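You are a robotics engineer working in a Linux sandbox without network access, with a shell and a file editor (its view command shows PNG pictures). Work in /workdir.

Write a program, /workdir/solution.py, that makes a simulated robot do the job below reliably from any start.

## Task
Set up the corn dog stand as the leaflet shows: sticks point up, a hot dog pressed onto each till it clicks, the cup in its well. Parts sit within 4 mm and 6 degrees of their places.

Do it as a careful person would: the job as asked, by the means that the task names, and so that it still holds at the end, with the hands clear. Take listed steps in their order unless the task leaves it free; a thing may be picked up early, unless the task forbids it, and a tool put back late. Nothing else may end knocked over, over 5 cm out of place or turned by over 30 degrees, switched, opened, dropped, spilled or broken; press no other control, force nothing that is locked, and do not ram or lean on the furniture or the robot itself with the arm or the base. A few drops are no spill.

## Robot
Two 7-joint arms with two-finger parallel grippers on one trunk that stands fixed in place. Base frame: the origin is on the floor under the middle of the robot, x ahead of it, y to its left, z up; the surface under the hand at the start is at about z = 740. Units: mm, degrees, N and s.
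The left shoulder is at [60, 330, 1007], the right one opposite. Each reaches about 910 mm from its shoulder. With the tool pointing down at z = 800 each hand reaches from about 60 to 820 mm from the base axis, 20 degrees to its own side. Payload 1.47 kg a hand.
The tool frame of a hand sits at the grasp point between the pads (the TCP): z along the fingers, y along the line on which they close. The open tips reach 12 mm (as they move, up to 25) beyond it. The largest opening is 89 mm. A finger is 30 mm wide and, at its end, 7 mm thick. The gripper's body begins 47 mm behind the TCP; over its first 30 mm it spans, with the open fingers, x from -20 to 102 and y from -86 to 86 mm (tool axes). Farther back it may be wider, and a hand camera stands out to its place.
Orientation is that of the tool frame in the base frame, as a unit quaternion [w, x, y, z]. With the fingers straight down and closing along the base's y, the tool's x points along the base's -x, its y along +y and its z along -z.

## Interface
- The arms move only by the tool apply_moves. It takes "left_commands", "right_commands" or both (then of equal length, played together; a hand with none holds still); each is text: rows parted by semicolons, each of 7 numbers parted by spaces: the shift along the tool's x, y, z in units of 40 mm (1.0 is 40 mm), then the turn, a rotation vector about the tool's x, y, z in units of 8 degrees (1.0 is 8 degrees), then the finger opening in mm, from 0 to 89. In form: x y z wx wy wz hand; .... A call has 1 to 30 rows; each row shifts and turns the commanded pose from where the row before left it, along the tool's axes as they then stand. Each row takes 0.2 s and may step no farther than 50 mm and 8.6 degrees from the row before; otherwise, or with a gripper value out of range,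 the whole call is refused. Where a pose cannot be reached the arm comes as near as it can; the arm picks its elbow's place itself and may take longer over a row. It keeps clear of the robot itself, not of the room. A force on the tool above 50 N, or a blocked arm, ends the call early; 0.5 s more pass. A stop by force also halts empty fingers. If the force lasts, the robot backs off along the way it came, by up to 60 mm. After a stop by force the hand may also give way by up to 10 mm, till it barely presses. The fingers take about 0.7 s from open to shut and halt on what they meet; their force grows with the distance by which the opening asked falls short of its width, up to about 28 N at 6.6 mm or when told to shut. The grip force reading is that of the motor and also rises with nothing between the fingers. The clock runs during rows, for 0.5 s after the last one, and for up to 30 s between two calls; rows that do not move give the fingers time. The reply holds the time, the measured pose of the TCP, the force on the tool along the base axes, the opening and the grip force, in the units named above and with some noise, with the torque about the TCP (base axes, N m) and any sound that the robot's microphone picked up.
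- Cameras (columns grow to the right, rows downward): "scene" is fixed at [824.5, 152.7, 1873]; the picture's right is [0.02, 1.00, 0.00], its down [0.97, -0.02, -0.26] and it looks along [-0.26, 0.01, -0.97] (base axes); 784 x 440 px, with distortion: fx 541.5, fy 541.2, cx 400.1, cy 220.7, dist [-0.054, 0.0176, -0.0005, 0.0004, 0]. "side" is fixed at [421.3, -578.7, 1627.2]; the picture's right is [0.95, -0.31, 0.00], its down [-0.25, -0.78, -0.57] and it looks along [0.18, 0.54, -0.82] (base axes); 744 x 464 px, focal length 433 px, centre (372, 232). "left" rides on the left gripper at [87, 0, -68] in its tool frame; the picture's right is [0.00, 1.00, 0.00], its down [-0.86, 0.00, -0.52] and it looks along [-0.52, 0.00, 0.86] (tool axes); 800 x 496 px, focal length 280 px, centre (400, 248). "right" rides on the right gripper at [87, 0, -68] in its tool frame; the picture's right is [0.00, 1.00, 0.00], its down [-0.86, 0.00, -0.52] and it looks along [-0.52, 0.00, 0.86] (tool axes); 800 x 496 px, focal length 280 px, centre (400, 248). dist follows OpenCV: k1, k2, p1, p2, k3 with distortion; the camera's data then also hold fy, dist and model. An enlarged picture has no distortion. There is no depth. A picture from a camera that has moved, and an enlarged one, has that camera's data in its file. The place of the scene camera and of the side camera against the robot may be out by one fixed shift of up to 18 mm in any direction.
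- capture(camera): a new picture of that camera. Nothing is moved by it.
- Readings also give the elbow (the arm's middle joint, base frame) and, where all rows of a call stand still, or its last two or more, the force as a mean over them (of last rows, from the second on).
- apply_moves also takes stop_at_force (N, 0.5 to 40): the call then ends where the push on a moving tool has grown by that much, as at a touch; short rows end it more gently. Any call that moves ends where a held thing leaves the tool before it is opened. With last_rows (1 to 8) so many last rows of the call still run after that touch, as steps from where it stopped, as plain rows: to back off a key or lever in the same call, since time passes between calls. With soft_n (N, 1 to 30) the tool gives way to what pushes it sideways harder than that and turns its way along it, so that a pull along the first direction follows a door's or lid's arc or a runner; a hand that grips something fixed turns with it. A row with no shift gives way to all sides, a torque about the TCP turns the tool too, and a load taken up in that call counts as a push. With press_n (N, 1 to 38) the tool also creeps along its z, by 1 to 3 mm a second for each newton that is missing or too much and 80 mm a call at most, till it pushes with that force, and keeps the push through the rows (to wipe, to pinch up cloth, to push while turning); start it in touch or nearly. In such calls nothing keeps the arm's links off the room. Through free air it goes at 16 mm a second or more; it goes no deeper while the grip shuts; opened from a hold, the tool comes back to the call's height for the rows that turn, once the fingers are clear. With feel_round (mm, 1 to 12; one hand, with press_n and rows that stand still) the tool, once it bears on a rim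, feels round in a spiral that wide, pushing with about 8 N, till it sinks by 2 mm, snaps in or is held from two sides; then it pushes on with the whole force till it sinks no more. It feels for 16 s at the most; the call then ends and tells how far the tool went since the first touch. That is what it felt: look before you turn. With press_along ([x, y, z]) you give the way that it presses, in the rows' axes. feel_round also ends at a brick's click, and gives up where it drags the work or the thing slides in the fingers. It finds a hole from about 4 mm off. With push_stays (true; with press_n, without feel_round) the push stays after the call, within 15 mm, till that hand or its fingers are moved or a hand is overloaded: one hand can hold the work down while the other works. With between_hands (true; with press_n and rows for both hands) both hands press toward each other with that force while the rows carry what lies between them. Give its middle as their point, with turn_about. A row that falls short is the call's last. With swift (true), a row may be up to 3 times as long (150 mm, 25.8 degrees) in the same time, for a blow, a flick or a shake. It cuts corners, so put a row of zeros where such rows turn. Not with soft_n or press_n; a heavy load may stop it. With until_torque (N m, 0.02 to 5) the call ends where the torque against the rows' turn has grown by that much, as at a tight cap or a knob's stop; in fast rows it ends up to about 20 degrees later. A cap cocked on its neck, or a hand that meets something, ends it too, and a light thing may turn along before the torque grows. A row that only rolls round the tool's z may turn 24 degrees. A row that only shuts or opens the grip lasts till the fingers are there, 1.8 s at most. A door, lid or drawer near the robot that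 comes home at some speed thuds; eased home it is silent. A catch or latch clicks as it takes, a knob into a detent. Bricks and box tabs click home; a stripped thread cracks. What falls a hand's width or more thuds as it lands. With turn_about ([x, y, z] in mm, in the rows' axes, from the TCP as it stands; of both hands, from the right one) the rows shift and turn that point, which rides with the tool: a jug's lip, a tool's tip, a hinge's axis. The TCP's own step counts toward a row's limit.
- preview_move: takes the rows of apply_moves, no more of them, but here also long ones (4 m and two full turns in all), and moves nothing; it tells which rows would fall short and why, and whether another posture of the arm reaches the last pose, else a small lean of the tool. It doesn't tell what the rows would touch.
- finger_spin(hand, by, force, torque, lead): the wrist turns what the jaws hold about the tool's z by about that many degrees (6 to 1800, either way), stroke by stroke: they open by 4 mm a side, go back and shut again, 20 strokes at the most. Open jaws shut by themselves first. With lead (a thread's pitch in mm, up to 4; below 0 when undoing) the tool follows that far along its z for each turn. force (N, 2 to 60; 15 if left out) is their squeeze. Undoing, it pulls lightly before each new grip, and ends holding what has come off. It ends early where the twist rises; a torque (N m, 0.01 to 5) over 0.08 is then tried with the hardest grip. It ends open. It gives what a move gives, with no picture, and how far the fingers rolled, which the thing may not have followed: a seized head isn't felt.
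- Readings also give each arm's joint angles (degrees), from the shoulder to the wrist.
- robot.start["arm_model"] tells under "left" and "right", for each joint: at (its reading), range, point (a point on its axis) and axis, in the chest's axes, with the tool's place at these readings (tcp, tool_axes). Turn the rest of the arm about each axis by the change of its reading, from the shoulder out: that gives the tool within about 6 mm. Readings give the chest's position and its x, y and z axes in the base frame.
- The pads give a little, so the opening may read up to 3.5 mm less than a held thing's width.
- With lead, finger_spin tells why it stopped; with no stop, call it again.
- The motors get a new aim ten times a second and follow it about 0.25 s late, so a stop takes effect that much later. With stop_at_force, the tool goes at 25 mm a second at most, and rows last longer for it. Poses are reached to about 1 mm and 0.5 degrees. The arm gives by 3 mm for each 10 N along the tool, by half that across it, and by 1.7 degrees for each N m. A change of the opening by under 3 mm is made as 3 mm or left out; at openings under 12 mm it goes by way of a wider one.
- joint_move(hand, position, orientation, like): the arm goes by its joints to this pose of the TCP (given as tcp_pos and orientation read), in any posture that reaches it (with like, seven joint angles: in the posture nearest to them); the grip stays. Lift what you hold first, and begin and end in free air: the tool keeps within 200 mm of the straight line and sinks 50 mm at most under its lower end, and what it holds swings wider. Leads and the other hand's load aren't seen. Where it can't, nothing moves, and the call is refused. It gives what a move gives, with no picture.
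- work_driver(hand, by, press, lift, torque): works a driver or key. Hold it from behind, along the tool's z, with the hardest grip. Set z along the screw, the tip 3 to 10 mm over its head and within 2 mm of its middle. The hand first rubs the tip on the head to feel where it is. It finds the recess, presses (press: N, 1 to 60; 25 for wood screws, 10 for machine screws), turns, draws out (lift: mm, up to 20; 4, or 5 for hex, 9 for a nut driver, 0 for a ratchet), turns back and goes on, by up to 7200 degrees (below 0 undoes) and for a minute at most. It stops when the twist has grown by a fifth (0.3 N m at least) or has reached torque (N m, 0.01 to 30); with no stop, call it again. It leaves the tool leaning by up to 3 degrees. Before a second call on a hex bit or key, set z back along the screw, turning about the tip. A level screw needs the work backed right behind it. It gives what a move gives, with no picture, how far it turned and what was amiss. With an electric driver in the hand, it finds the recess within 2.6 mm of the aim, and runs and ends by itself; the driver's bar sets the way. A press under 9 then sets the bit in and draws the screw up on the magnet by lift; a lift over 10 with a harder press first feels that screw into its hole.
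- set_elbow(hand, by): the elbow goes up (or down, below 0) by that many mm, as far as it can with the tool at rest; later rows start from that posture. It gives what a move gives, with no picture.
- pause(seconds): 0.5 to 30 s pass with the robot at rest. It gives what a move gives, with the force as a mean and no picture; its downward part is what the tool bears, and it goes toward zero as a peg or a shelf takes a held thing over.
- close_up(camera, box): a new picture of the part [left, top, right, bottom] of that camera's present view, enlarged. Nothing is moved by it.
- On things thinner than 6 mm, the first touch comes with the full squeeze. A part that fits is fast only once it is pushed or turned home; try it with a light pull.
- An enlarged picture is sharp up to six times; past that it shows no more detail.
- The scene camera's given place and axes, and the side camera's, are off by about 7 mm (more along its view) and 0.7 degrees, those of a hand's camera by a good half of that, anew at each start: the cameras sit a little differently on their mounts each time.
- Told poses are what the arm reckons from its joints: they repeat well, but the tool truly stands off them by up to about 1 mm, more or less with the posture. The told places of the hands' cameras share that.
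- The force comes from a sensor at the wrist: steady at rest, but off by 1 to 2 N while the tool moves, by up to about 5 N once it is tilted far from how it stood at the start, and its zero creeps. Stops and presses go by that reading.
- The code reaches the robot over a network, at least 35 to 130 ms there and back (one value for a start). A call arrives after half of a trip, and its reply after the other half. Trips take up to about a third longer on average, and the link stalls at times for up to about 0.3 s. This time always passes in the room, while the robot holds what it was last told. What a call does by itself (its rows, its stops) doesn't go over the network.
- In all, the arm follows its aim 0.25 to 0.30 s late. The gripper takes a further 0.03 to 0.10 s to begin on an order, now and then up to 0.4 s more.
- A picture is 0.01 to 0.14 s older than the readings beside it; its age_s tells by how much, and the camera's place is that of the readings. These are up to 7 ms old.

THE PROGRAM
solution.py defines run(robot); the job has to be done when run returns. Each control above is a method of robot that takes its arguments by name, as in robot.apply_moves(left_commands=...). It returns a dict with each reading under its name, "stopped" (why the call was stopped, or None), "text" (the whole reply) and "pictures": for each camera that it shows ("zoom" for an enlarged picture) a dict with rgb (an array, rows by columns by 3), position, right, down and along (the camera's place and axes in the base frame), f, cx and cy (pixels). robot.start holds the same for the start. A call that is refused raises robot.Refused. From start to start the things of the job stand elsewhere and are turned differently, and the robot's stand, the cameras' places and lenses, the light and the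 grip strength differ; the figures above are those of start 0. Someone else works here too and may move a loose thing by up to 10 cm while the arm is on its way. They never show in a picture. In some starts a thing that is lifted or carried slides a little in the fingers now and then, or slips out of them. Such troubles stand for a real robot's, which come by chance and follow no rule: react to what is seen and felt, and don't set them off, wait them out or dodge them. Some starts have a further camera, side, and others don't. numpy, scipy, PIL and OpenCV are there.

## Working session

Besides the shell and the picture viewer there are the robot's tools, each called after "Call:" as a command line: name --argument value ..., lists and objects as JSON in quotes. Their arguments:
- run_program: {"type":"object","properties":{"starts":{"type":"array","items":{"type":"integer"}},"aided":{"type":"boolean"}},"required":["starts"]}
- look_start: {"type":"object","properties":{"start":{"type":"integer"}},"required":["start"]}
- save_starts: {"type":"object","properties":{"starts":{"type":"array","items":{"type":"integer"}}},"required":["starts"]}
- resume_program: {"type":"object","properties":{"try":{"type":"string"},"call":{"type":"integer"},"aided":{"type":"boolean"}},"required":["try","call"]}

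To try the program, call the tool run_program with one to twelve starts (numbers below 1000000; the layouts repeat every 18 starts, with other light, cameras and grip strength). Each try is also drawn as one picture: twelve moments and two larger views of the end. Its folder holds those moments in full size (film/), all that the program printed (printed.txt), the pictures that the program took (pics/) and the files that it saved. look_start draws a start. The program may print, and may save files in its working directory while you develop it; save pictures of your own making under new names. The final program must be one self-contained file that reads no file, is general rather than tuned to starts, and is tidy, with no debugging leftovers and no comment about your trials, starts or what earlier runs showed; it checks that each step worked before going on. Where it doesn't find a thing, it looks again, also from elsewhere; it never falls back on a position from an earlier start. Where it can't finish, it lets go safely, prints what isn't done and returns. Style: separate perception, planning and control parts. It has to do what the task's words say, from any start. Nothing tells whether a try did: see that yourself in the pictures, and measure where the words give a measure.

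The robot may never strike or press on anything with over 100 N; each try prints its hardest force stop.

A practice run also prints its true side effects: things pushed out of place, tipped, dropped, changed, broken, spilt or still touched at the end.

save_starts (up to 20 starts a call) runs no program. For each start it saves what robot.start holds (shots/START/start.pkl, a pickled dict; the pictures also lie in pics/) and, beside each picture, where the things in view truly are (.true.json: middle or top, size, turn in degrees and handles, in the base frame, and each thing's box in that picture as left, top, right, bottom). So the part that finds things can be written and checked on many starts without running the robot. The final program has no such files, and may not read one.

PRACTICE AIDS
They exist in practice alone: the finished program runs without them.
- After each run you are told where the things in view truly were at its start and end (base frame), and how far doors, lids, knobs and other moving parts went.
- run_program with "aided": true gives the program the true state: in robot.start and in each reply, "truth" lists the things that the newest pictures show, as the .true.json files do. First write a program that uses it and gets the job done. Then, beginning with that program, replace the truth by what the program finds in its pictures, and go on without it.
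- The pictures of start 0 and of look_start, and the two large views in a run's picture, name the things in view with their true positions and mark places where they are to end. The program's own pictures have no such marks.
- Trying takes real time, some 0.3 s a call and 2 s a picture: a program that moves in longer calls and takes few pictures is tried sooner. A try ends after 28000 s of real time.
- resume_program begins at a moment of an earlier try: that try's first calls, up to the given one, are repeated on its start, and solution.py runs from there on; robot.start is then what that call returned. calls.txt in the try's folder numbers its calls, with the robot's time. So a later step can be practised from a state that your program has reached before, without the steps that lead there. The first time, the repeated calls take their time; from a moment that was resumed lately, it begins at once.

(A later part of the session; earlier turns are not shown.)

```bash
cd /workdir && cat src/b_see3.py; cat dev/drop.py; cat dev/log.py; cat dev/ed.py; cat dev/rep.py; cat dev/brief.sh
```

```text
# ---- measuring things whose place is roughly known ------------------------------------

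def seen_through(view, correction):
    """How things seem moved in this view if its camera truly stands off by this correction."""
    return view.pose @ correction.inverse() @ view.pose.inverse()


def calibrate_on_fingers(views, mount, opening):
    """Where a hand's camera sits, all but a turn about the fingertips, and the support for that."""
    views, fingers = [view.posed(mount) for view in views], finger_outline(opening)
    for view in views:
        view.open = np.ones_like(view.open)

    def fit_from(start, views, reaches):
        return fit_outline(views, lambda values, view: fingers.moved(seen_through(view, nudge(values))),
                           [6, 6, 10, 0.001, 0.001, 0.008], reaches, start)

    starts = itertools.product((-9, -3, 3, 9), (-9, -3, 3, 9), (-22, -11, 0, 11, 22), [0], [0], [0])
    rough = max((fit_from(start, views[:2], (10, 6, 3, 2)) for start in starts), key=Fit.merit)
    fit = fit_from(rough.values, views, (3, 2, 2))
    return mount @ nudge(fit.values), fit.support()


def calibrate_on_block(views, mount, block, height_spread):
    """From views of the block out of different postures: the mount with that turn, the block, the support."""
    fingertips = Pose(mount.to_local([0.0, 0.0, 5.0]), np.eye(3))

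    def correction(values):
        return fingertips @ nudge([0.0, 0.0, 0.0, *values[4:6], 0.0]) @ fingertips.inverse()

    def outline_of(values, view):
        seen = slid(block, values).shifted(values[6:].reshape(-1, 3)[views.index(view)])
        return block_outline(seen_through(view, correction(values)) @ seen, view.pose.p, HOLES)

    spread = [10, 10, height_spread, 0.05, 0.01, 0.01] + [ARM_ERROR] * 3 * len(views)
    fit = fit_outline(views, outline_of, spread, (14, 8, 4, 2, 2))
    return mount @ correction(fit.values), slid(block, fit.values), fit.support()


def calibrate_near(views, mount, guess):
    """The mount and the block, which is close to this guess but may be turned end for end; None if it isn't."""
    found = max((calibrate_on_block(views, mount, slid(guess, [0.0, 0.0, 0.0, yaw]), 10.0) for yaw in (0.0, np.pi)),
                key=lambda result: result[2])
    if abs(found[1].p[2] - guess.p[2]) < 5.0:      # the table's height as known is better than as measured
        found = calibrate_on_block(views, mount, aligned(guess, found[1]), 0.02)
    return found[:2] if found[2] > 0.75 else None


def calibrate_fixed_camera(view, seen_block, scene):
    """The true pose of a fixed camera, to which the block, now measured, seemed to be at seen_block."""
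    view = view.posed(view.pose.shifted(scene.block.p - seen_block.p))
    outline = Outline.join(block_outline(scene.block, view.pose.p, []),
                           *(tray_outline(tray, pose, False) for tray, pose in scene.trays.items()))
    fit = fit_outline([view], lambda values, _: outline.moved(seen_through(view, nudge(values))),
                      [15, 15, 15, 0.012, 0.012, 0.012], (5, 3, 2, 2))
    return view.pose @ nudge(fit.values)


def measure_block(view, block, holes):
    """The block's pose, as reckoned by the arm that looks, and the share of its edges that are seen there."""
    fit = fit_outline([view], lambda values, _: block_outline(slid(block, values), view.pose.p, holes),
                      [3.0, 3.0, ARM_ERROR, 0.015], (8, 4, 2, 2))
    return slid(block, fit.values), fit.support()


def measure_tray(view, tray, pose):
    starts = [[x, y, 0.0, 0.0] for x in (-3.0, 3.0) for y in (-5.0, 0.0, 5.0)]
    fit = max((fit_outline([view], lambda values, _: tray_outline(tray, slid(pose, values), tray is STICK_REST),
                           [4, 8, 0.1, 0.05], (6, 4, 2, 2), start) for start in starts),
              key=lambda fit: fit.matched.sum())
    return slid(pose, fit.values)


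def centred_on(pose, rods):
    """A tray's pose, slid along its rails so that the rods which lie across them are in its notches."""
    offsets = [min(pose.to_local(rod.middle)[0] - NOTCH_OFFSETS, key=abs) for rod in rods
               if abs(rod.axis @ pose.R[:, 1]) > 0.995 and lies_within(pose, (260.0, 60.0), rod.middle)]
    return pose.shifted(np.median(offsets) * pose.R[:, 0]) if len(offsets) > 2 else pose


def part_outline(part, eye, floor=-np.inf):
    """What shows of a part above the floor: both sides, its foot, its head, and a cup's mouth."""
    outline = Outline.join(side_outline(part, eye, np.linspace(3.0, part.kind.length - 3.0, 37)),
                           end_outline(part, eye, -1), end_outline(part, eye, 1))
    outline.shown = outline.points[:, 2] > floor
    if part.kind is not CUP:
        return outline
    rim = Pose(part.head, axes_from(part.axis, [0.3, 0.1, 1.0]))
    mouth = ring_outline(np.zeros(3), CUP_MOUTH, 60).moved(rim)
    mouth.shown[:] = rim.to_local(eye)[2] > 15.0
    outline.shown &= np.linalg.norm(rim.to_local(eye)[:2]) > 2.0 * CUP.radius
    return Outline.join(outline, mouth)


SIDES, ENDS, MOUTH = slice(0, 74), slice(74, 96), slice(96, None)      # of those points


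class PartFitter:
    """Fits a part to views by six values: shifts across it, sideways and along it, turns about the
    first two of these ways (at the pivot, a distance from its foot), and a change of its girth."""

    def __init__(self, views, part, pivot=None, across=(0.3, 0.1, 1.0), floor=-np.inf):
        self.views, self.part, self.floor = views, part, floor
        pivot = part.kind.length / 2 if pivot is None else pivot
        self.frame = Pose(part.at(pivot), axes_from(part.axis, across))

    def part_at(self, values):
        part = self.part.moved(self.frame @ nudge([*values[:5], 0.0]) @ self.frame.inverse())
        return Part(part.kind, part.foot, part.axis, part.girth + values[5])

    def outline_at(self, values, view):
        return part_outline(self.part_at(values), view.pose.p, self.floor)

    def fit(self, spread, reaches, starts=(None,)):
        """The part and its fit; of several starts, the one that ends best."""
        fit = max((fit_outline(self.views, self.outline_at, spread, reaches, start) for start in starts),
                  key=Fit.merit)
        return self.part_at(fit.values), fit

    def likeliest(self, guesses, count, reach=3.0):
        return likeliest(self.views, self.outline_at, guesses, count, reach)


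def guesses_round(centres, **steps):
    """All ways of adding the steps, given by the names of a part's six values, to the centres."""
    names = ("across", "sideways", "along", "swing", "tilt", "girth")
    grid = np.array(list(itertools.product(*(steps.get(name, [0.0]) for name in names))))
    return [np.asarray(centre) + offset for centre in centres for offset in grid]


def fitter_in_hand(views, part, tool):
    """A fitter for a part that may have slid along the pads and turned between them."""
    return PartFitter(views, part, (tool.p - part.foot) @ part.axis, np.cross(tool.R[:, 1], part.axis))


def check_in_hand(view, part, tool):
    """The held part as the hand's own camera shows it, and whether it sits where it was thought to."""
    fitter, spread = fitter_in_hand([view], part, tool), np.array([0.5, 0.5, 1.5, 0.004, 0.004, 0.04])
    centred = fitter.fit(spread * [0.01, 1, 0.01, 1, 0.01, 1], (4, 2))[1].values
    starts = fitter.likeliest(guesses_round([centred], along=np.arange(-6.0, 6.1, 0.75)), 2, 1.5)
    found, fit = fitter.fit(spread, (2, 2), starts)
    moved = np.abs(view.project([found.foot, found.head]) - view.project([part.foot, part.head]))[:, 1].max()
    return found, moved < 2.5 and min(fit.support(SIDES), fit.support(ENDS)) > 0.6


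def measure_in_hand(own_view, side_view, part, tool):
    """The held part after it has slid or turned, or None."""
    both = fitter_in_hand([own_view, side_view], part, tool)
    starts = fitter_in_hand([side_view], part, tool).likeliest(
        guesses_round([np.zeros(6)], across=np.arange(-7.5, 7.6, 1.5), tilt=np.radians(np.arange(-44, 45, 2))), 5)
    starts = both.likeliest(guesses_round(starts, along=np.arange(-46.0, 46.1, 2.0)), 6)
    found, fit = both.fit([4.0, 1.0, 15.0, 0.005, 0.4, 0.05], (4, 3, 2, 2), starts)
    return found if fit.support() > 0.55 else None


def fit_lying(view, rod, within):
    fitter = PartFitter([view], rod, across=UP)
    starts = fitter.likeliest(guesses_round([np.zeros(6)], sideways=np.arange(-3.0, 3.1, 1.5),
                                            swing=np.radians([-2, 0, 2])), 2)
    starts = [fitter.fit([0.3, 3.0, 0.01, 0.03, 0.003, 0.03], (4, 2), starts)[1].values]
    starts = fitter.likeliest(guesses_round(starts, along=np.arange(-within, within + 0.1, 1.0)), 3, 2.0)
    return fitter.fit([ARM_ERROR, 3.0, within, 0.03, 0.003, 0.03], (3, 2, 2), starts)


def measure_lying(view, rod, within):
    """The stick or hot dog that lies at this guess's height and within so many mm of it, or None."""
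    found, fit = fit_lying(view, rod, within)
    return found if fit.support(SIDES) > 0.7 and fit.support(ENDS) > 0.45 else None


def colour_evidence(view, image, kind, middles, axes):
    """For each of many rods, how well the image is bright on it and dark beside it and beyond its ends."""
    half, flank = kind.length / 2, kind.radius + 3.5
    stations = np.linspace(7.0 - half, half - 7.0, 10)
    template = np.vstack([lattice(stations, np.array([-0.5, 0.5]) * kind.radius), lattice(stations, (-flank, flank)),
                          lattice((-half - 10.0, -half - 4.0, half + 4.0, half + 10.0), [0.0])])
    weights = np.repeat([1.0 / 20, -0.5 / 20, -0.4 / 4], [20, 20, 4])
    sideways = unit(np.cross(axes, middles - view.pose.p))
    points = middles[:, None] + template[:, :1] * axes[:, None] + template[:, 1:] * sideways[:, None]
    return sample(np.where(view.open, image, np.float32(0.3)), view.project(points)) @ weights


def likeliest_rod(views, images, rod, floor, **steps):
    """Of the rods so many steps off this one, that which the images show best, and its least evidence.

    Steps across go along the first view's line of sight.
    """
    kind, sight = rod.kind, views[0].pose.p - rod.middle
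    frame = axes_from(rod.axis, sight)
    guesses = np.array(guesses_round([np.zeros(6)], **steps))
    middles = rod.middle + guesses[:, :3] @ [unit(sight), frame[:, 1], rod.axis]
    axes = Rotation.from_rotvec(guesses[:, 3:] @ frame.T).apply(rod.axis)
    evidence = np.array([colour_evidence(view, image, kind, middles, axes) for view, image in zip(views, images)])
    buried = middles[:, 2] - np.abs(axes[:, 2]) * kind.length / 2 < floor
    best = (evidence.sum(0) - buried).argmax()
    return Part(kind, middles[best] - axes[best] * kind.length / 2, axes[best]), evidence[:, best].min()


def measure_stray(views, rod, table_z):
    """The stick or hot dog that lies at any height and slant where the first view shows this guess, or None."""
    images = [cv2.GaussianBlur(rod_likeness(view, rod.kind, table_z), (0, 0), 0.8) for view in views]
    rod, _ = likeliest_rod(views, images, rod, table_z - 2.0, across=np.arange(-40.0, 71.0, 2.0),
                           along=np.arange(-25.0, 26.0, 5.0), tilt=np.radians(np.arange(-50, 51, 2)))
    rod, evidence = likeliest_rod(views, images, rod, table_z - 2.0, across=np.arange(-3.0, 3.1),
                                  sideways=np.arange(-2.0, 2.1), along=np.arange(-6.0, 6.1, 2.0),
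                                  swing=np.radians(np.arange(-2, 3)), tilt=np.radians(np.arange(-3, 4)))
    fits = []
    for guess in (rod, rod.reversed()):
        fitter = PartFitter(views, guess, across=UP)
        starts = fitter.likeliest(guesses_round([np.zeros(6)], along=np.arange(-20.0, 20.1, 2.0)), 3)
        fits.append(fitter.fit([2.0, 2.0, 12.0, 0.02, 0.03, 0.03], (3, 2, 2), starts))
    found, fit = max(fits, key=lambda pair: pair[1].merit())
    return found if evidence + fit.support(SIDES) > 1.05 and fit.support(ENDS) > 0.45 else None


def foot_evidence(view, rod):
    """Above 1 if the rod's foot is plainly its blunt or bored end, below -1 if its head is."""
    if rod.kind is STICK:
        return (fit_lying(view, rod, 12.0)[1].merit() - fit_lying(view, rod.reversed(), 12.0)[1].merit()) / 12
    return bore_evidence(view, rod) - bore_evidence(view, rod.reversed())


def bore_evidence(view, hot_dog):
    """Above 1 if the foot shows the sharp rim of a dark bore, a little below 0 if it is in view and smooth."""
    toward, angles = view.pose.p - hot_dog.foot, np.radians(np.arange(-60, 61, 15))
    spokes = np.column_stack([np.cos(angles), np.sin(angles)]) @ axes_from(hot_dog.axis, toward)[:, :2].T
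    points = hot_dog.foot + spokes[:, None] * np.arange(0.0, 12.1, 0.5)[:, None]
    if unit(toward) @ hot_dog.axis > -0.45 or not view.sees(points.reshape(-1, 3)).all():
        return 0.0
    shades = np.log(sample(view.rgb[..., 0], view.project(points)) + 8.0)
    rises = shades[:, 5:] - shades[:, :-5]
    rim = np.median(rises[:, 4:16].max(1) - np.median(rises, 1))
    return float(np.clip((rim - 0.11) / 0.08, -0.6, 2.0))


def measure_standing(views, part, block):
    """The stick, or the hot dog on it, that leans a little about its hole; None if it isn't there."""
    top = block.p[2]
    fitter = PartFitter(views, part, top - HOLE_DEPTH / 2 - part.foot[2], level(views[0].pose.R[:, 2]), top + 1)
    leans = np.linspace(-0.045, 0.045, 7)
    starts = fitter.likeliest(guesses_round([np.zeros(6)], swing=leans, tilt=leans), 3)
    found, fit = fitter.fit([0.5, 0.5, 0.3 if part.kind is STICK else 1.0, 0.025, 0.025, 0.03], (4, 3, 2, 2), starts)
    return found if fit.support(SIDES) > 0.58 and fit.support(ENDS, unseen=1.0) > 0.4 else None


def measure_cup(views, cup, within, floor=-np.inf):
    """The upright cup that stands within so many mm of this guess, or None."""
    fitter, steps = PartFitter(views, cup, floor=floor), np.arange(-within, within + 0.1, 2.5)
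    starts = fitter.likeliest(guesses_round([np.zeros(6)], across=steps, sideways=steps), 3)
    found, fit = fitter.fit([within, within, 0.5, 0.002, 0.002, 0.001], (4, 3, 2, 2), starts)
    plain = min(fit.support(MOUTH, unseen=1.0), fit.support(SIDES, unseen=1.0)) > 0.55
    return found if plain and fit.matched.sum() >= 30 else None


# ---- development: let go of carried parts on purpose, to practise the recovery ----
_DROP={STICK:0.3,HOT_DOG:0.3,CUP:0.0}; _MOST=4
_drops=[]; _rng=[]
_travel=Workplace.travel
def _tr(self,hand,posture,pose=None):
    if not _rng: _rng.append(np.random.default_rng(int(_rob.start['pictures']['scene']['rgb'].sum())%100000))
    r=_rng[0]
    if hand in self.loads and _sys._getframe(2).f_code.co_name=='bring_near' and self.has_load(hand) and self.arms.pose(hand).p[2]<pose.p[2]+300 and np.linalg.norm(self.arms.pose(hand).p-pose.p)>130:
        kind=self.loads[hand].kind
        if r.random()<_DROP[kind] and _drops.count(kind)<_MOST/2:
            path=self.planner.path(hand,posture,self.arms.width(hand),self.loads[hand])
            if path:
                _drops.append(kind); Q=[self.arms.posture(hand)]+path; u=r.random()*len(path)*0.98; i=int(u); q=Q[i]+(u-i)*(Q[i+1]-Q[i]); m=self.arms.models[hand]
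                for s in path[:i]+[q]: self.arms.swing(hand,s)
                d=m.pose(Q[i+1]).p-m.pose(q).p; d=d*min(1,60/max(np.linalg.norm(d),1))/3@self.arms.pose(hand).R/40
                w=2*kind.radius+14
                rows=';'.join('%.3f %.3f %.3f 0 0 0 %.0f'%(*(d*k),o) for k,o in ((1,0),(1,w),(1,w),(0,w),(0,w),(0,0),(0,0),(0,0),(0,0),(0,0)))
                _L('!! DROP',kind.name,self.held(hand).middle); self.arms.note(_rob.apply_moves(**{hand+'_commands':rows}))
    return _travel(self,hand,posture,pose)
Workplace.travel=_tr


# ---- development logging ----
import pickle as _pk, time as _tm, sys as _sys, traceback as _tb, builtins as _bi
np.set_printoptions(precision=1,suppress=True,linewidth=200)
_log=open('log.txt','w')
def _L(*a): _bi.print(*a,file=_log,flush=True)
def print(*a):
    _L(*a); _bi.print('%.0f'%(_rob.t if _rob else 0),*[str(x)[:110] for x in a])
class _Rob:
    def __init__(s,r): s.r=r; s.start=r.start; s.Refused=r.Refused; s.n=0; s.truth=r.start.get('truth'); s.calls=0; s.t=0
    def who(s):
        f=_sys._getframe(2); names=[]
        while f and len(names)<2:
            n=f.f_code.co_name
            if n not in ('_rows','move','move_to_height','look','swing','look_at','follow_path','_tr','_tk','_sv','face','begin','note','<genexpr>','<listcomp>','w','persist','_mv'): names.append(n)
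            f=f.f_back
        return names
    def show(s,rep,h,tag):
        s.calls+=1; s.t=rep['time']
        _L('  %3d %6.1f %-22s'%(s.calls,rep['time'],tag),h[0],np.array(rep[h+'_tcp_pos']),'F',np.array(rep.get(h+'_mean force',rep[h+'_force'])),'w',rep[h+'_width'],rep[h+'_grasp_force'],('STOP '+rep['stopped'][15:17] if 'by as much as was asked' in rep['stopped'] else 'ODDSTOP '+rep['stopped'][:150]) if rep['stopped'] else '',rep.get('heard',''))
        return rep
    def apply_moves(s,**k): return s.show(s.r.apply_moves(**k),'left' if 'left_commands' in k else 'right','<'.join(s.who()))
    def joint_move(s,**k):
        try: return s.show(s.r.joint_move(**k),k['hand'],'J '+'<'.join(s.who()))
        except s.r.Refused as e: _L('  REFUSED',e); raise
    def capture(s,camera):
        rep=s.r.capture(camera=camera); s.calls+=1; s.n+=1; name='%03d_%s'%(s.n,s.who()[0]); pic=dict(rep['pictures'][camera]); rgb=pic.pop('rgb'); j=s.job
        s.truth=rep.get('truth'); _L('  %3d        PIC'%s.calls,name,camera)
        def plain(x):
            if isinstance(x,Pose): return ('Pose',x.p,x.R)
            if isinstance(x,Part): return ('Part',x.kind.name,x.foot,x.axis,x.girth)
            if isinstance(x,dict): return {(k.length if isinstance(k,Tray) else (k[0].name,k[1]) if isinstance(k,tuple) else k):plain(v) for k,v in x.items()}
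            if isinstance(x,list): return [plain(v) for v in x]
            return x
        _pk.dump(dict(pic=pic,camera=camera,last={k:v for k,v in {**j.arms.readings,**rep}.items() if k!='pictures'},truth=s.truth,scene=plain(vars(j.scene)),loads=plain(j.loads),mounts=plain(j.cameras.mounts),fixed=plain(j.cameras.fixed),calibrated=set(j.cameras.calibrated)),open(name+'.pkl','wb')); cv2.imwrite(name+'.png',rgb[...,::-1])
        return rep
_rob=None
def _true(p):
    if not _rob or not _rob.truth: return ''
    c=[t for t in _rob.truth if p.kind.name in t['name']]
    if not c: return 'no truth'
    t=min(c,key=lambda t:np.linalg.norm(t['centre']-p.middle)); return 'err %s tilt %s'%(p.middle-t['centre'],t['tilt'])
def _fmt(x):
    if isinstance(x,Part): return '%s mid %s ax %s g%.2f %s'%(x.kind.name,x.middle,np.round(x.axis*57.3),x.girth,_true(x))
    if isinstance(x,Pose): return '%s %.1f'%(x.p,np.degrees(bearing(x.R[:,0])))
    if isinstance(x,Fit): return 'fit'
    if isinstance(x,tuple): return ' | '.join(map(_fmt,x))
    if isinstance(x,float): return '%.2f'%x
    return str(x)
_last={}
_fit=PartFitter.fit
def _pf(self,*a,**k):
    r=_fit(self,*a,**k); f=r[1]; S=f.seen; M=f.matched
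    _last['fit']=' '.join('%d/%d'%(M[:,w].sum(),S[:,w].sum()) for w in (SIDES,slice(74,85),slice(85,96),MOUTH))+' v%s'%(f.values*[1,1,1,57,57,100]); return r
PartFitter.fit=_pf
def _wrap(name):
    f=globals()[name]
    def w(*a,**k):
        _last['fit']=''; t=_tm.process_time(); r=f(*a,**k); t=_tm.process_time()-t; _L('        .',name,_fmt(r),_last['fit'],'(%.1fs)'%t if t>1.5 else ''); return r
    globals()[name]=w
for _n in 'find_block find_tray find_leaflet calibrate_on_fingers calibrate_on_block calibrate_fixed_camera measure_block measure_tray check_in_hand measure_in_hand measure_lying measure_standing measure_cup measure_stray foot_evidence'.split(): _wrap(_n)
_init=Job.__init__
def _ji(self,robot): robot.job=self; _init(self,robot)
Job.__init__=_ji
_take=Job.take
def _tk(self,hand,part,stroke):
    _L('== TAKE',part.kind.name,hand,part.middle,'cost %.1f'%stroke.cost,'lean %.0f'%np.degrees(lean_of(stroke.load)),'foot',stroke.load.foot); return _take(self,hand,part,stroke)
Job.take=_tk
_shove=Job.shove
def _sv(self,hand,rod,stroke):
    print('SHOVE',rod.kind.name,hand,rod.middle,stroke.poses[2].p-stroke.poses[1].p,stroke.poses[1].R[:,2]*100); return _shove(self,hand,rod,stroke)
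Job.shove=_sv
_es=Workplace.examine_stand
def _es2(self):
    _es(self); sc=self.scene
    print('stand',np.array([np.linalg.norm(level(p.middle-sc.goal(k,n).middle)) for (k,n),p in sorted(sc.stand.items(),key=lambda i:i[0][1]) if k is HOT_DOG]),len(sc.stand))
Workplace.examine_stand=_es2
_run=run
def run(robot):
    global _rob
    _rob=_Rob(robot)
    try: _run(_rob)
    except Exception: print('CRASH'); _L(_tb.format_exc()); _bi.print(_tb.format_exc()[-400:])
def sub(p,a,b,n=1):
    p='/workdir/src/'+p if '/' not in p else p
    s=open(p).read(); assert s.count(a)>=1,(p,a); open(p,'w').write(s.replace(a,b) if n==0 else s.replace(a,b,n))
def span(p,a,b,new):
    p='/workdir/src/'+p if '/' not in p else p
    s=open(p).read(); i=s.index(a); j=s.index(b,i); open(p,'w').write(s[:i]+new+s[j:])
import pickle,glob,json,sys,time,os
os.chdir('/workdir')
for f in sorted(glob.glob('src/*.py'))+['dev/truth.py','dev/all.py']: exec(compile(open(f).read(),f,'exec'))
np.set_printoptions(precision=1,suppress=True,linewidth=190)
KINDS={k.name:k for k in (STICK,HOT_DOG,CUP)}
def unplain(x):
    if isinstance(x,tuple) and x and isinstance(x[0],str) and x[0]=='Pose': return Pose(x[1],x[2])
    if isinstance(x,tuple) and x and isinstance(x[0],str) and x[0]=='Part': return Part(KINDS[x[1]],*x[2:])
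    if isinstance(x,dict): return {({260.0:STICK_REST,270.0:RIBBED_BOARD}.get(k,k) if isinstance(k,float) else k):unplain(v) for k,v in x.items()}
    if isinstance(x,list): return [unplain(v) for v in x]
    return x
_models={}
class Shot:
    """a saved picture with the program's state at that time"""
    def __init__(s,run,n,mounts=None):
        s.f=n if isinstance(n,str) else glob.glob(f'runs/{run}*/%03d_*.pkl'%n)[0]; s.f=s.f[:-4]
        d=s.d=pickle.load(open(s.f+'.pkl','rb')); d['pic']['rgb']=cv2.imread(s.f+'.png')[...,::-1].copy()
        s.camera=d['camera']; s.truth=d['truth']; sc=unplain(d['scene']); sc['stand']={(KINDS[k],n):v for (k,n),v in sc['stand'].items()} if 'stand' in sc else {**{(STICK,n):v for n,v in sc['sticks'].items()},**{(HOT_DOG,n):v for n,v in sc['hot_dogs'].items()}}; s.scene=Scene(**{k:v for k,v in sc.items() if k in Scene.__dataclass_fields__}); s.loads=unplain(d['loads'])
        class R:
            start=d['last']
            def capture(_,camera): return {'pictures':{camera:d['pic']}}
        a=s.arms=Arms.__new__(Arms); a.robot=R(); a.readings=dict(d["last"]); a.clicks=0
        key=repr(d['last']['chest position'])
        if key not in _models:
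            chest=Pose(np.array(d['last']["chest position"], float), np.array(d['last']["chest axes"], float).T)
            _models[key]={h:ArmModel(d['last']['arm_model'][h],chest) for h in HANDS}
        a.models=_models[key]
        c=s.cameras=Cameras.__new__(Cameras); c.robot=R(); c.arms=a; c.fixed=unplain(d['fixed']); c.mounts=mounts or unplain(d['mounts']); c.calibrated=set(HANDS) if mounts else d['calibrated']
        s.view=c.look(s.camera); s.tool=a.pose(s.camera) if s.camera in HANDS else None
        s.lay=int(s.f.split('start')[1].split('/')[0])%18
    def true(s,name): return [t for t in s.truth or [] if name in t['name']]
    def held(s,h=None):
        h=h or next(iter(s.loads)); return s.loads[h].moved(s.arms.pose(h))
def files(run,tag=''): return sorted(glob.glob(f'runs/{run}*/[0-9][0-9][0-9]_{tag}*.pkl'))
def tscene(lay): return scene_from_truth(ALL[lay],LEAF[lay])
def draw(view,outs,name=None,scale=2,fit=None,crop=None):
    im=view.rgb*(0.55+0.45*view.open[...,None]); im=cv2.resize(im.astype(np.uint8),None,fx=scale,fy=scale,interpolation=cv2.INTER_CUBIC)
    for o in outs:
        p,n,s=in_picture(view,o)
        for i,(a,b) in enumerate(zip(p,s)):
            if abs(a).max()<5000: cv2.circle(im,tuple(int(round(((x+.5)*scale-.5)*16)) for x in a),16,(0,255,0) if b and (fit is None or fit[i]) else (255,0,255) if b else (0,0,255),-1,cv2.LINE_AA,4)
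    if crop is not None: im=im[max(crop[1],0)*scale:crop[3]*scale,max(crop[0],0)*scale:crop[2]*scale]
    if name: cv2.imwrite(name,im[...,::-1])
    return im
def around(view,pts,m=25):
    p=view.project(pts); return [int(p[:,0].min()-m),int(p[:,1].min()-m),int(p[:,0].max()+m),int(p[:,1].max()+m)]
def sheet(ims,name='/tmp/m.png',W=1800):
    rows=[];row=[];w=0
    for im in ims:
        if w+im.shape[1]>W and row: rows.append(row);row=[];w=0
        row.append(im[:,:W]); w+=im.shape[1]+4
    rows.append(row); H=sum(max(i.shape[0] for i in r)+4 for r in rows); out=np.zeros((H,W,3),np.uint8); y=0
    for r in rows:
        x=0
        for im in r: out[y:y+im.shape[0],x:x+im.shape[1]]=im; x+=im.shape[1]+4
        y+=max(i.shape[0] for i in r)+4
    cv2.imwrite(name,out[...,::-1])
def recal(run,verbose=False):
    """mounts of an old run, calibrated anew"""
    out={}
    for h in HANDS:
        S=[s for s in (Shot(run,f) for f in files(run,'calibrate')) if s.camera==h][:4]
        m0=S[0].cameras.mounts[h]; m,sup=calibrate_on_fingers([s.view for s in S],m0,np.mean([s.arms.width(h) for s in S]))
        vs=[s.view.posed(s.tool@m) for s in S]; B=tscene(S[0].lay).block
        for hs in (10,0.02):
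            m2,b,sup2=calibrate_on_block(vs,m,B,hs)
            if verbose: d=m0.inverse()@m2; print(run,h,'%.2f %.2f'%(sup,sup2),d.p,np.round(Rotation.from_matrix(d.R).as_rotvec()*57.3,2).tolist(),b.p-B.p)
        out[h]=m2
    return out
def mounts_of(run): return {h:Pose(*v) for h,v in pickle.load(open('/tmp/mounts.pkl','rb'))[run].items()}
#!/bin/sh
# the notable lines of a run
grep -n "Setback\|SHOVE\|DROP\|CRASH\|None\|False\|measure_in_hand\|measure_stray\|Not fin\|set up\|thud\|fingers<let_go.*put_aside\|Error\|ODDSTOP\|^stand\|press_home" runs/$1*/log.txt | cut -c1-190 | sed 's/runs\///; s/\/log.txt//; s/  */ /g'
```

```bash
cd /workdir && cat src/c_plan.py src/e_control.py; ls runs | tail -20; ls runs/025_start114 | head -100 | tr '\n' ' '
```

```text
# ======================================================================================
# Planning: arm model, clearance, grasps and paths
# ======================================================================================

JOINT_MARGIN = np.radians(7.0)
TRANSIT_CLEARANCE = 14.0
ARMS_APART = 30.0
EASY_STRETCH, FULL_STRETCH = 725.0, 758.0      # from the shoulder to the flange


class ArmModel:
    """Forward and inverse kinematics of one arm, for many postures at once."""

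    def __init__(self, model, chest):
        self.reference = np.radians(model["at"])
        self.low, self.high = np.radians(np.array(model["range"], float)).T
        self.points = chest.to_base(model["point"])
        self.axes = unit(np.array(model["axis"], float) @ chest.R.T)
        tool_axes = Rotation.from_matrix(np.array(model["tool_axes"], float).T).as_matrix()
        self.tool = chest @ Pose(np.array(model["tcp"], float), tool_axes)
        self.skew = np.cross(np.eye(3), self.axes[:, None, :])
        self._tabulate_postures()

    def _tabulate_postures(self):
        low = np.maximum(self.low, np.radians([-110, -40, -110, 35, -170, -90, -170]))
        high = np.minimum(self.high, np.radians([110, 95, 110, 165, 170, 150, 170]))
        postures = np.random.default_rng(0).uniform(low, high, (60000, 7))
        tcp, axes, joints, _ = self.forward(postures)
        useful = (tcp[:, 0] > 200) & (tcp[:, 2] > 650) & (axes[:, 2, 2] < 0.2) & (joints[:, 3, 2] > 1030)
        self.table = postures[useful]
        self.table_keys = self._keys(tcp[useful], axes[useful])

    @staticmethod
    def _keys(tcp, axes):
        wrist = tcp - 240.0 * axes[:, :, 2]
        return np.hstack([wrist / 250.0, axes[:, :, 2], 0.6 * axes[:, :, 0]])

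    def forward(self, postures):
        """TCP, tool axes, and a point and the direction of each joint's axis."""
        change = np.atleast_2d(postures) - self.reference
        count = len(change)
        axes, shift = np.tile(np.eye(3), (count, 1, 1)), np.zeros((count, 3))
        points, directions = np.empty((count, 7, 3)), np.empty((count, 7, 3))
        for j, skew in enumerate(self.skew):
            points[:, j] = axes @ self.points[j] + shift
            directions[:, j] = axes @ self.axes[j]
            angle = change[:, j, None, None]
            axes = axes @ (np.eye(3) + np.sin(angle) * skew + (1 - np.cos(angle)) * (skew @ skew))
            shift = points[:, j] - axes @ self.points[j]
        return axes @ self.tool.p + shift, axes @ self.tool.R, points, directions

    def pose(self, posture):
        tcp, axes, _, _ = self.forward(posture)
        return Pose(tcp[0], axes[0])

    def solve(self, tcp, axes, seeds, rounds=25, margin=JOINT_MARGIN):
        """Postures near the seeds that reach the poses, and which of them truly do."""
        low, high = self.low + margin, self.high - margin
        postures = np.clip(np.atleast_2d(seeds), low, high)
        for remaining in range(rounds, -1, -1):
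            at, now, points, directions = self.forward(postures)
            twist = Rotation.from_matrix(axes @ now.transpose(0, 2, 1)).as_rotvec()
            error = np.hstack([(tcp - at) / 250.0, twist])
            size = (error ** 2).sum(1)
            if remaining == 0 or size.max() < 1e-8:
                return postures, size < 1e-5
            jacobian = np.concatenate([np.cross(directions, at[:, None] - points) / 250.0, directions], 2)
            step = self._damped_step(jacobian, error, size)
            stuck = ((postures <= low) & (step < 0)) | ((postures >= high) & (step > 0))
            if stuck.any():
                step = self._damped_step(jacobian * ~stuck[:, :, None], error, size)
            step *= 0.5 / np.maximum(np.abs(step).max(1, keepdims=True), 0.5)
            postures = np.clip(postures + step, low, high)

    @staticmethod
    def _damped_step(jacobian, error, size):
        normal = jacobian.transpose(0, 2, 1) @ jacobian + (1e-4 + 0.05 * size)[:, None, None] * np.eye(6)
        return (jacobian @ np.linalg.solve(normal, error[:, :, None]))[:, :, 0]

    def overreach(self, pose):
        """A quick rating: 0 if the flange is near enough to the shoulder, infinite if it is too far from it."""
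        stretch = np.linalg.norm(pose.p - 150.0 * pose.R[:, 2] - self.points[0])
        return max(stretch - EASY_STRETCH, 0.0) / 8.0 if stretch < FULL_STRETCH else np.inf

    def seeds(self, pose, count):
        distance = ((self.table_keys - self._keys(pose.p[None], pose.R[None])) ** 2).sum(1)
        return self.table[np.argpartition(distance, count)[:count]]

    def strain(self, postures):
        """How awkward postures are: near a joint's end, stretched, folded, wrist straight or elbow low."""
        degrees = np.degrees(postures)
        room = np.degrees(np.minimum(postures - self.low, self.high - postures))
        elbow_z = self.forward(postures)[2][:, 3, 2]
        return ((np.clip(22 - room, 0, None) ** 2).sum(1) / 250
                + np.clip(52 - degrees[:, 3], 0, None) ** 2 / 150
                + np.clip(degrees[:, 3] - 148, 0, None) ** 2 / 40
                + np.clip(25 - np.abs(degrees[:, 5]), 0, None) ** 2 / 300
                + np.clip(1200 - elbow_z, 0, None) ** 2 / 15000
                + np.clip(-degrees[:, 1] - 20, 0, None) ** 2 / 1000)

    def link_balls(self, postures):
        """Balls that cover the arm from the shoulder to the wrist: centres and radii."""
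        _, axes, points, directions = self.forward(postures)
        shoulder, elbow, wrist = points[:, 1], points[:, 3], points[:, 5]
        forearm = directions[:, 4] * np.sign(((elbow - wrist) * directions[:, 4]).sum(1))[:, None]
        centres = [shoulder - 200 * UP, shoulder - 100 * UP, shoulder, (shoulder + points[:, 2]) / 2,
                   points[:, 2], elbow]
        centres += [wrist + distance * forearm for distance in (300, 230, 160, 90, 0)]
        centres.append(points[:, 6] - 85 * axes[:, :, 2])
        return np.stack(centres, 1), np.array([70, 70, 90, 80, 75, 85, 62, 58, 58, 72, 72, 56], float)


def hand_balls(opening):
    """Balls that cover the gripper, in the tool frame; those of the bulky parts are generous."""
    tip, half = finger_reach(opening), opening / 2
    balls = []
    for side in (-1, 1):
        balls += [(x, side * (half + 3.5), tip - back, 3.5)
                  for x in (-11.5, -4, 4, 11.5) for back in (3.5, 10, 18, 27, 36)]
        balls += [(x, side * (half + 9.5), tip - back, 4.0) for x in (-4.5, 4.5) for back in (12, 20, 28, 36)]
        knuckle = np.array([half + 10, tip - 49])
        corner = np.array([half + 45 - 0.11 * opening, tip - 67 - 0.17 * opening])
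        balls += [(x, side * y, z, 8.5) for x in (-6, 6) for y, z in np.linspace(knuckle, corner, 5)]
    balls += [(x, y, -62, 21) for x in (-5, 11) for y in (-36, -18, 0, 18, 36)]
    balls += [(0, y, -90, 34) for y in (-27, 0, 27)]
    balls += [(0, y, z, 42) for y in (-16, 16) for z in (-120, -150)]
    balls += [(0, 0, z, 48) for z in (-185, -220)]
    balls += [(-45, y, z, 19) for y in (-6, 6) for z in (-88, -112)]
    balls += [(91, 0, -81, 27), (68, 0, -101, 13), (50, 0, -112, 13)]
    balls = np.array(balls, float)
    return balls[:, :3], balls[:, 3]


def part_balls(part):
    kind = part.kind
    inset = kind.radius * (0.3 if kind is CUP else 1.0)
    count = int(kind.length / max(kind.radius, 8.0)) + 1
    return part.at(np.linspace(inset, kind.length - inset, count)), np.full(count, kind.radius)


class Obstacles:
    """The table and what stands on it, as solids with a distance to any point."""

    def __init__(self, scene, without=()):
        self.table_z, self.doubt = scene.table_z, scene.doubt
        self.parts = [part for part in scene.parts() if not any(part is other for other in without)]
        self.boxes = []
        if scene.block:
            self._add_box(scene.block, (0, 0, -BLOCK_SIZE[2] / 2), BLOCK_SIZE)
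        for tray, pose in scene.trays.items():
            self._add_box(pose, (0, 0, tray.plate / 2), (tray.length, tray.width, tray.plate))
            for side in (-1, 1):
                self._add_box(pose, (0, side * tray.rail_offset, tray.rail_top / 2),
                              (tray.length, RAIL_WIDTH, tray.rail_top))
        if scene.leaflet:
            self._add_box(leaflet_face(scene.leaflet), (85, 0, 0), (200, LEAFLET_WIDTH + 30, LEAFLET_SLANT + 30))

    def _add_box(self, pose, centre, size):
        self.boxes.append((Pose(pose.to_base(centre), pose.R), np.array(size) / 2))

    def clearance(self, centres, radii):
        """For each set of balls (the last two axes of centres), its least gap to anything."""
        flat = centres.reshape(-1, 3)
        sizes = np.broadcast_to(radii, centres.shape[:-1]).ravel()
        gap = flat[:, 2] - self.table_z
        low = np.flatnonzero(gap - sizes < 340.0)
        gap[low] = np.minimum(gap[low], self.distances(flat[low])) - self.doubt
        return (gap - sizes).reshape(centres.shape[:-1]).min(-1)

    def distances(self, points):
        """From each point to the nearest thing on the table."""
        nearest = np.full(len(points), np.inf)
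        for pose, half in self.boxes:
            nearest = np.minimum(nearest, self._outside(np.abs(pose.to_local(points)) - half))
        for part in self.parts:
            offset = points - part.middle
            along = offset @ part.axis
            across = np.sqrt(np.maximum((offset ** 2).sum(1) - along ** 2, 0.0))
            beyond = np.column_stack([across - part.kind.radius, np.abs(along) - part.kind.length / 2])
            nearest = np.minimum(nearest, self._outside(beyond))
        return nearest

    @staticmethod
    def _outside(beyond):
        return np.sqrt((np.maximum(beyond, 0.0) ** 2).sum(1)) + np.minimum(beyond.max(1), 0.0)

    def hand_clearance(self, poses, opening, load=None):
        """The least gap of the gripper, and of the part that it holds, at each pose."""
        centres, radii = loaded_hand_balls(opening, load)
        return self.clearance(np.stack([pose.to_base(centres) for pose in poses]), radii)


def loaded_hand_balls(opening, load):
    balls = [hand_balls(opening)] + ([part_balls(load)] if load else [])
    return np.vstack([b[0] for b in balls]), np.concatenate([b[1] for b in balls])



# ======================================================================================
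# Control: the arms and the cameras
# ======================================================================================

class Setback(Exception):
    """A step didn't work; the job looks at the table again and tries anew."""


class NoWay(Setback):
    """An arm can't get to a posture."""

    def __init__(self, hand, posture):
        super().__init__(f"the {hand} arm finds no way")
        self.posture = posture


Push = enum.Enum("Push", "CLICKED RESISTED MET_NOTHING")


class Arms:
    """Moves the hands and keeps their latest readings."""

    ROW_TURN = np.radians(5.0)
    GIVE = 1.2          # how far the aim has to go beyond a touch for each newton, at the most

    def __init__(self, robot):
        self.robot, self.readings = robot, dict(robot.start)
        chest = Pose(np.array(robot.start["chest position"], float), np.array(robot.start["chest axes"], float).T)
        self.models = {hand: ArmModel(robot.start["arm_model"][hand], chest) for hand in HANDS}
        self.opening = {hand: 89.0 for hand in HANDS}
        self.aim = {hand: self.pose(hand) for hand in HANDS}     # under load a hand stands off its aim
        self.clicks = 0

    def note(self, reply):
        self.readings.update(reply)
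        self.clicks += any(sound in str(reply.get("heard")) for sound in ("snap", "click"))
        return reply

    def pose(self, hand):
        w, x, y, z = self.readings[f"{hand}_orientation"]
        return Pose(np.array(self.readings[f"{hand}_tcp_pos"], float), Rotation.from_quat([x, y, z, w]).as_matrix())

    def posture(self, hand):
        return np.radians(self.readings[f"{hand}_joint angles"])

    def width(self, hand):
        return self.readings[f"{hand}_width"]

    def _rows(self, hand, steps, **options):
        rows = np.column_stack([steps[:, :3] / 40.0, np.degrees(steps[:, 3:]) / 8.0,
                                np.full(len(steps), self.opening[hand])])
        commands = ";".join(" ".join(f"{value:.5f}" for value in row) for row in rows)
        return self.note(self.robot.apply_moves(**{f"{hand}_commands": commands}, **options))

    def fingers(self, hand, opening):
        if opening != self.opening[hand]:
            self.opening[hand] = opening
            self._rows(hand, np.zeros((2, 6)))

    def move(self, hand, goal, step=12.0, stop_at=None, loaded=False):
        """Go straight to the goal, or till the push has grown by stop_at; True if the hand got there."""
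        start = self.aim[hand] if loaded else self.pose(hand)
        shift, twist = goal.p - start.p, Rotation.from_matrix(start.R.T @ goal.R).as_rotvec()
        count = int(np.clip(np.ceil(max(np.linalg.norm(shift) / step, np.linalg.norm(twist) / self.ROW_TURN)), 1, 30))
        steps = np.array([[*(shift @ start.R @ turn(twist * row / count)), *twist] for row in range(count)]) / count
        reply = self._rows(hand, steps, **({"stop_at_force": stop_at} if stop_at else {}))
        self.aim[hand] = self.pose(hand) if reply["stopped"] else goal
        return not reply["stopped"]

    def move_to_height(self, hand, z, **options):
        """Go straight up or down from where the hand is aimed."""
        return self.move(hand, self.aim[hand].shifted((z - self.aim[hand].p[2]) * UP), loaded=True, **options)

    def push_till_click(self, hand, seat, forces):
        """From a touch, push down past the seat with each of these forces in turn till a click is heard."""
        clicks = self.clicks
        for force in forces:
            depth = min(self.pose(hand).p[2], seat.p[2]) - self.GIVE * force
            went_on = self.move_to_height(hand, depth, step=2.0, stop_at=force)
            if self.clicks > clicks:
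                return Push.CLICKED
            if went_on and self.readings[f"{hand}_force"][2] < 5.0:
                return Push.MET_NOTHING
        return Push.RESISTED

    def swing(self, hand, posture, pose=None, splits=3):
        """Go by the joints to the posture; a move that is refused is made in two halves."""
        pose = pose or self.models[hand].pose(posture)
        x, y, z, w = Rotation.from_matrix(pose.R).as_quat().tolist()
        try:
            reply = self.note(self.robot.joint_move(hand=hand, position=pose.p.tolist(), orientation=[w, x, y, z],
                                                    like=np.degrees(posture).tolist()))
        except self.robot.Refused as refusal:
            if not splits:
                raise NoWay(hand, posture) from refusal
            self.swing(hand, (self.posture(hand) + posture) / 2, None, splits - 1)
            self.swing(hand, posture, pose, splits - 1)
            return
        self.aim[hand] = self.pose(hand)
        if reply["stopped"]:
            raise Setback(f"the {hand} arm was stopped on its way ({reply['stopped']})")


class Cameras:
    """Takes pictures, with the robot's own parts left out of them."""

    def __init__(self, robot, arms):
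        self.robot, self.arms = robot, arms
        pictures = robot.start["pictures"]
        self.fixed = {name: told_pose(pictures[name]) for name in ("scene", "side") if name in pictures}
        self.mounts = {hand: arms.pose(hand).inverse() @ told_pose(pictures[hand]) for hand in HANDS}
        self.calibrated = set()

    def look(self, camera):
        picture = self.arms.note(self.robot.capture(camera=camera))["pictures"][camera]
        pose = self.fixed.get(camera) or self.arms.pose(camera) @ self.mounts[camera]
        solids = []
        for hand in HANDS:
            centres, radii = hand_balls(self.arms.width(hand))
            margin = 0.5 if camera == hand and hand in self.calibrated else 5.0
            solids += list(ball_solids(self.arms.pose(hand).to_base(centres), radii + margin))
            if camera != hand:
                links, radii = self.arms.models[hand].link_balls(self.arms.posture(hand))
                solids += list(ball_solids(links[0], radii))
        return View(picture, pose).without(*solids)
018_start54
018_start55
019_start100
019_start101
019_start102
019_start103
019_start104
019_start105
019_start106
019_start107
019_start108
025_start104
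025_start106
025_start109
025_start110
025_start111
025_start112
025_start113
025_start114
025_start115
001_fixed_views.pkl 001_fixed_views.png 002_calibrate.pkl 002_calibrate.png 003_calibrate.pkl 003_calibrate.png 004_calibrate.pkl 004_calibrate.png 005_calibrate.pkl 005_calibrate.png 006_examine_cup.pkl 006_examine_cup.png 007_rods_on_tray.pkl 007_rods_on_tray.png 008_with_foot_first.pkl 008_with_foot_first.png 009_with_foot_first.pkl 009_with_foot_first.png 010_calibrate.pkl 010_calibrate.png 011_calibrate.pkl 011_calibrate.png 012_calibrate.pkl 012_calibrate.png 013_calibrate.pkl 013_calibrate.png 014_rods_on_tray.pkl 014_rods_on_tray.png 015_get_bearings.pkl 015_get_bearings.png 016_get_bearings.pkl 016_get_bearings.png 017_fixed_views.pkl 017_fixed_views.png 018_take.pkl 018_take.png 019_take.pkl 019_take.png 020_bring_near.pkl 020_bring_near.png 021_confirm.pkl 021_confirm.png 022_take.pkl 022_take.png 023_take.pkl 023_take.png 024_bring_near.pkl 024_bring_near.png 025_confirm.pkl 025_confirm.png 026_take.pkl 026_take.png 027_take.pkl 027_take.png 028_bring_near.pkl 028_bring_near.png 029_confirm.pkl 029_confirm.png 030_take.pkl 030_take.png 031_take.pkl 031_take.png 032_bring_near.pkl 032_bring_near.png 033_confirm.pkl 033_confirm.png 034_take.pkl 034_take.png 035_take.pkl 035_take.png 036_bring_near.pkl 036_bring_near.png 037_confirm.pkl 037_confirm.png 038_take.pkl 038_take.png 039_take.pkl 039_take.png 040_bring_near.pkl 040_bring_near.png 041_confirm.pkl 041_confirm.png 042_take.pkl 042_take.png 043_take.pkl 043_take.png 044_bring_near.pkl 044_bring_near.png 045_press_on.pkl 045_press_on.png 046_take.pkl 046_take.png 047_take.pkl 047_take.png 048_bring_near.pkl 048_bring_near.png 049_press_on.pkl 049_press_on.png 050_take.pkl 050_take.png 
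```

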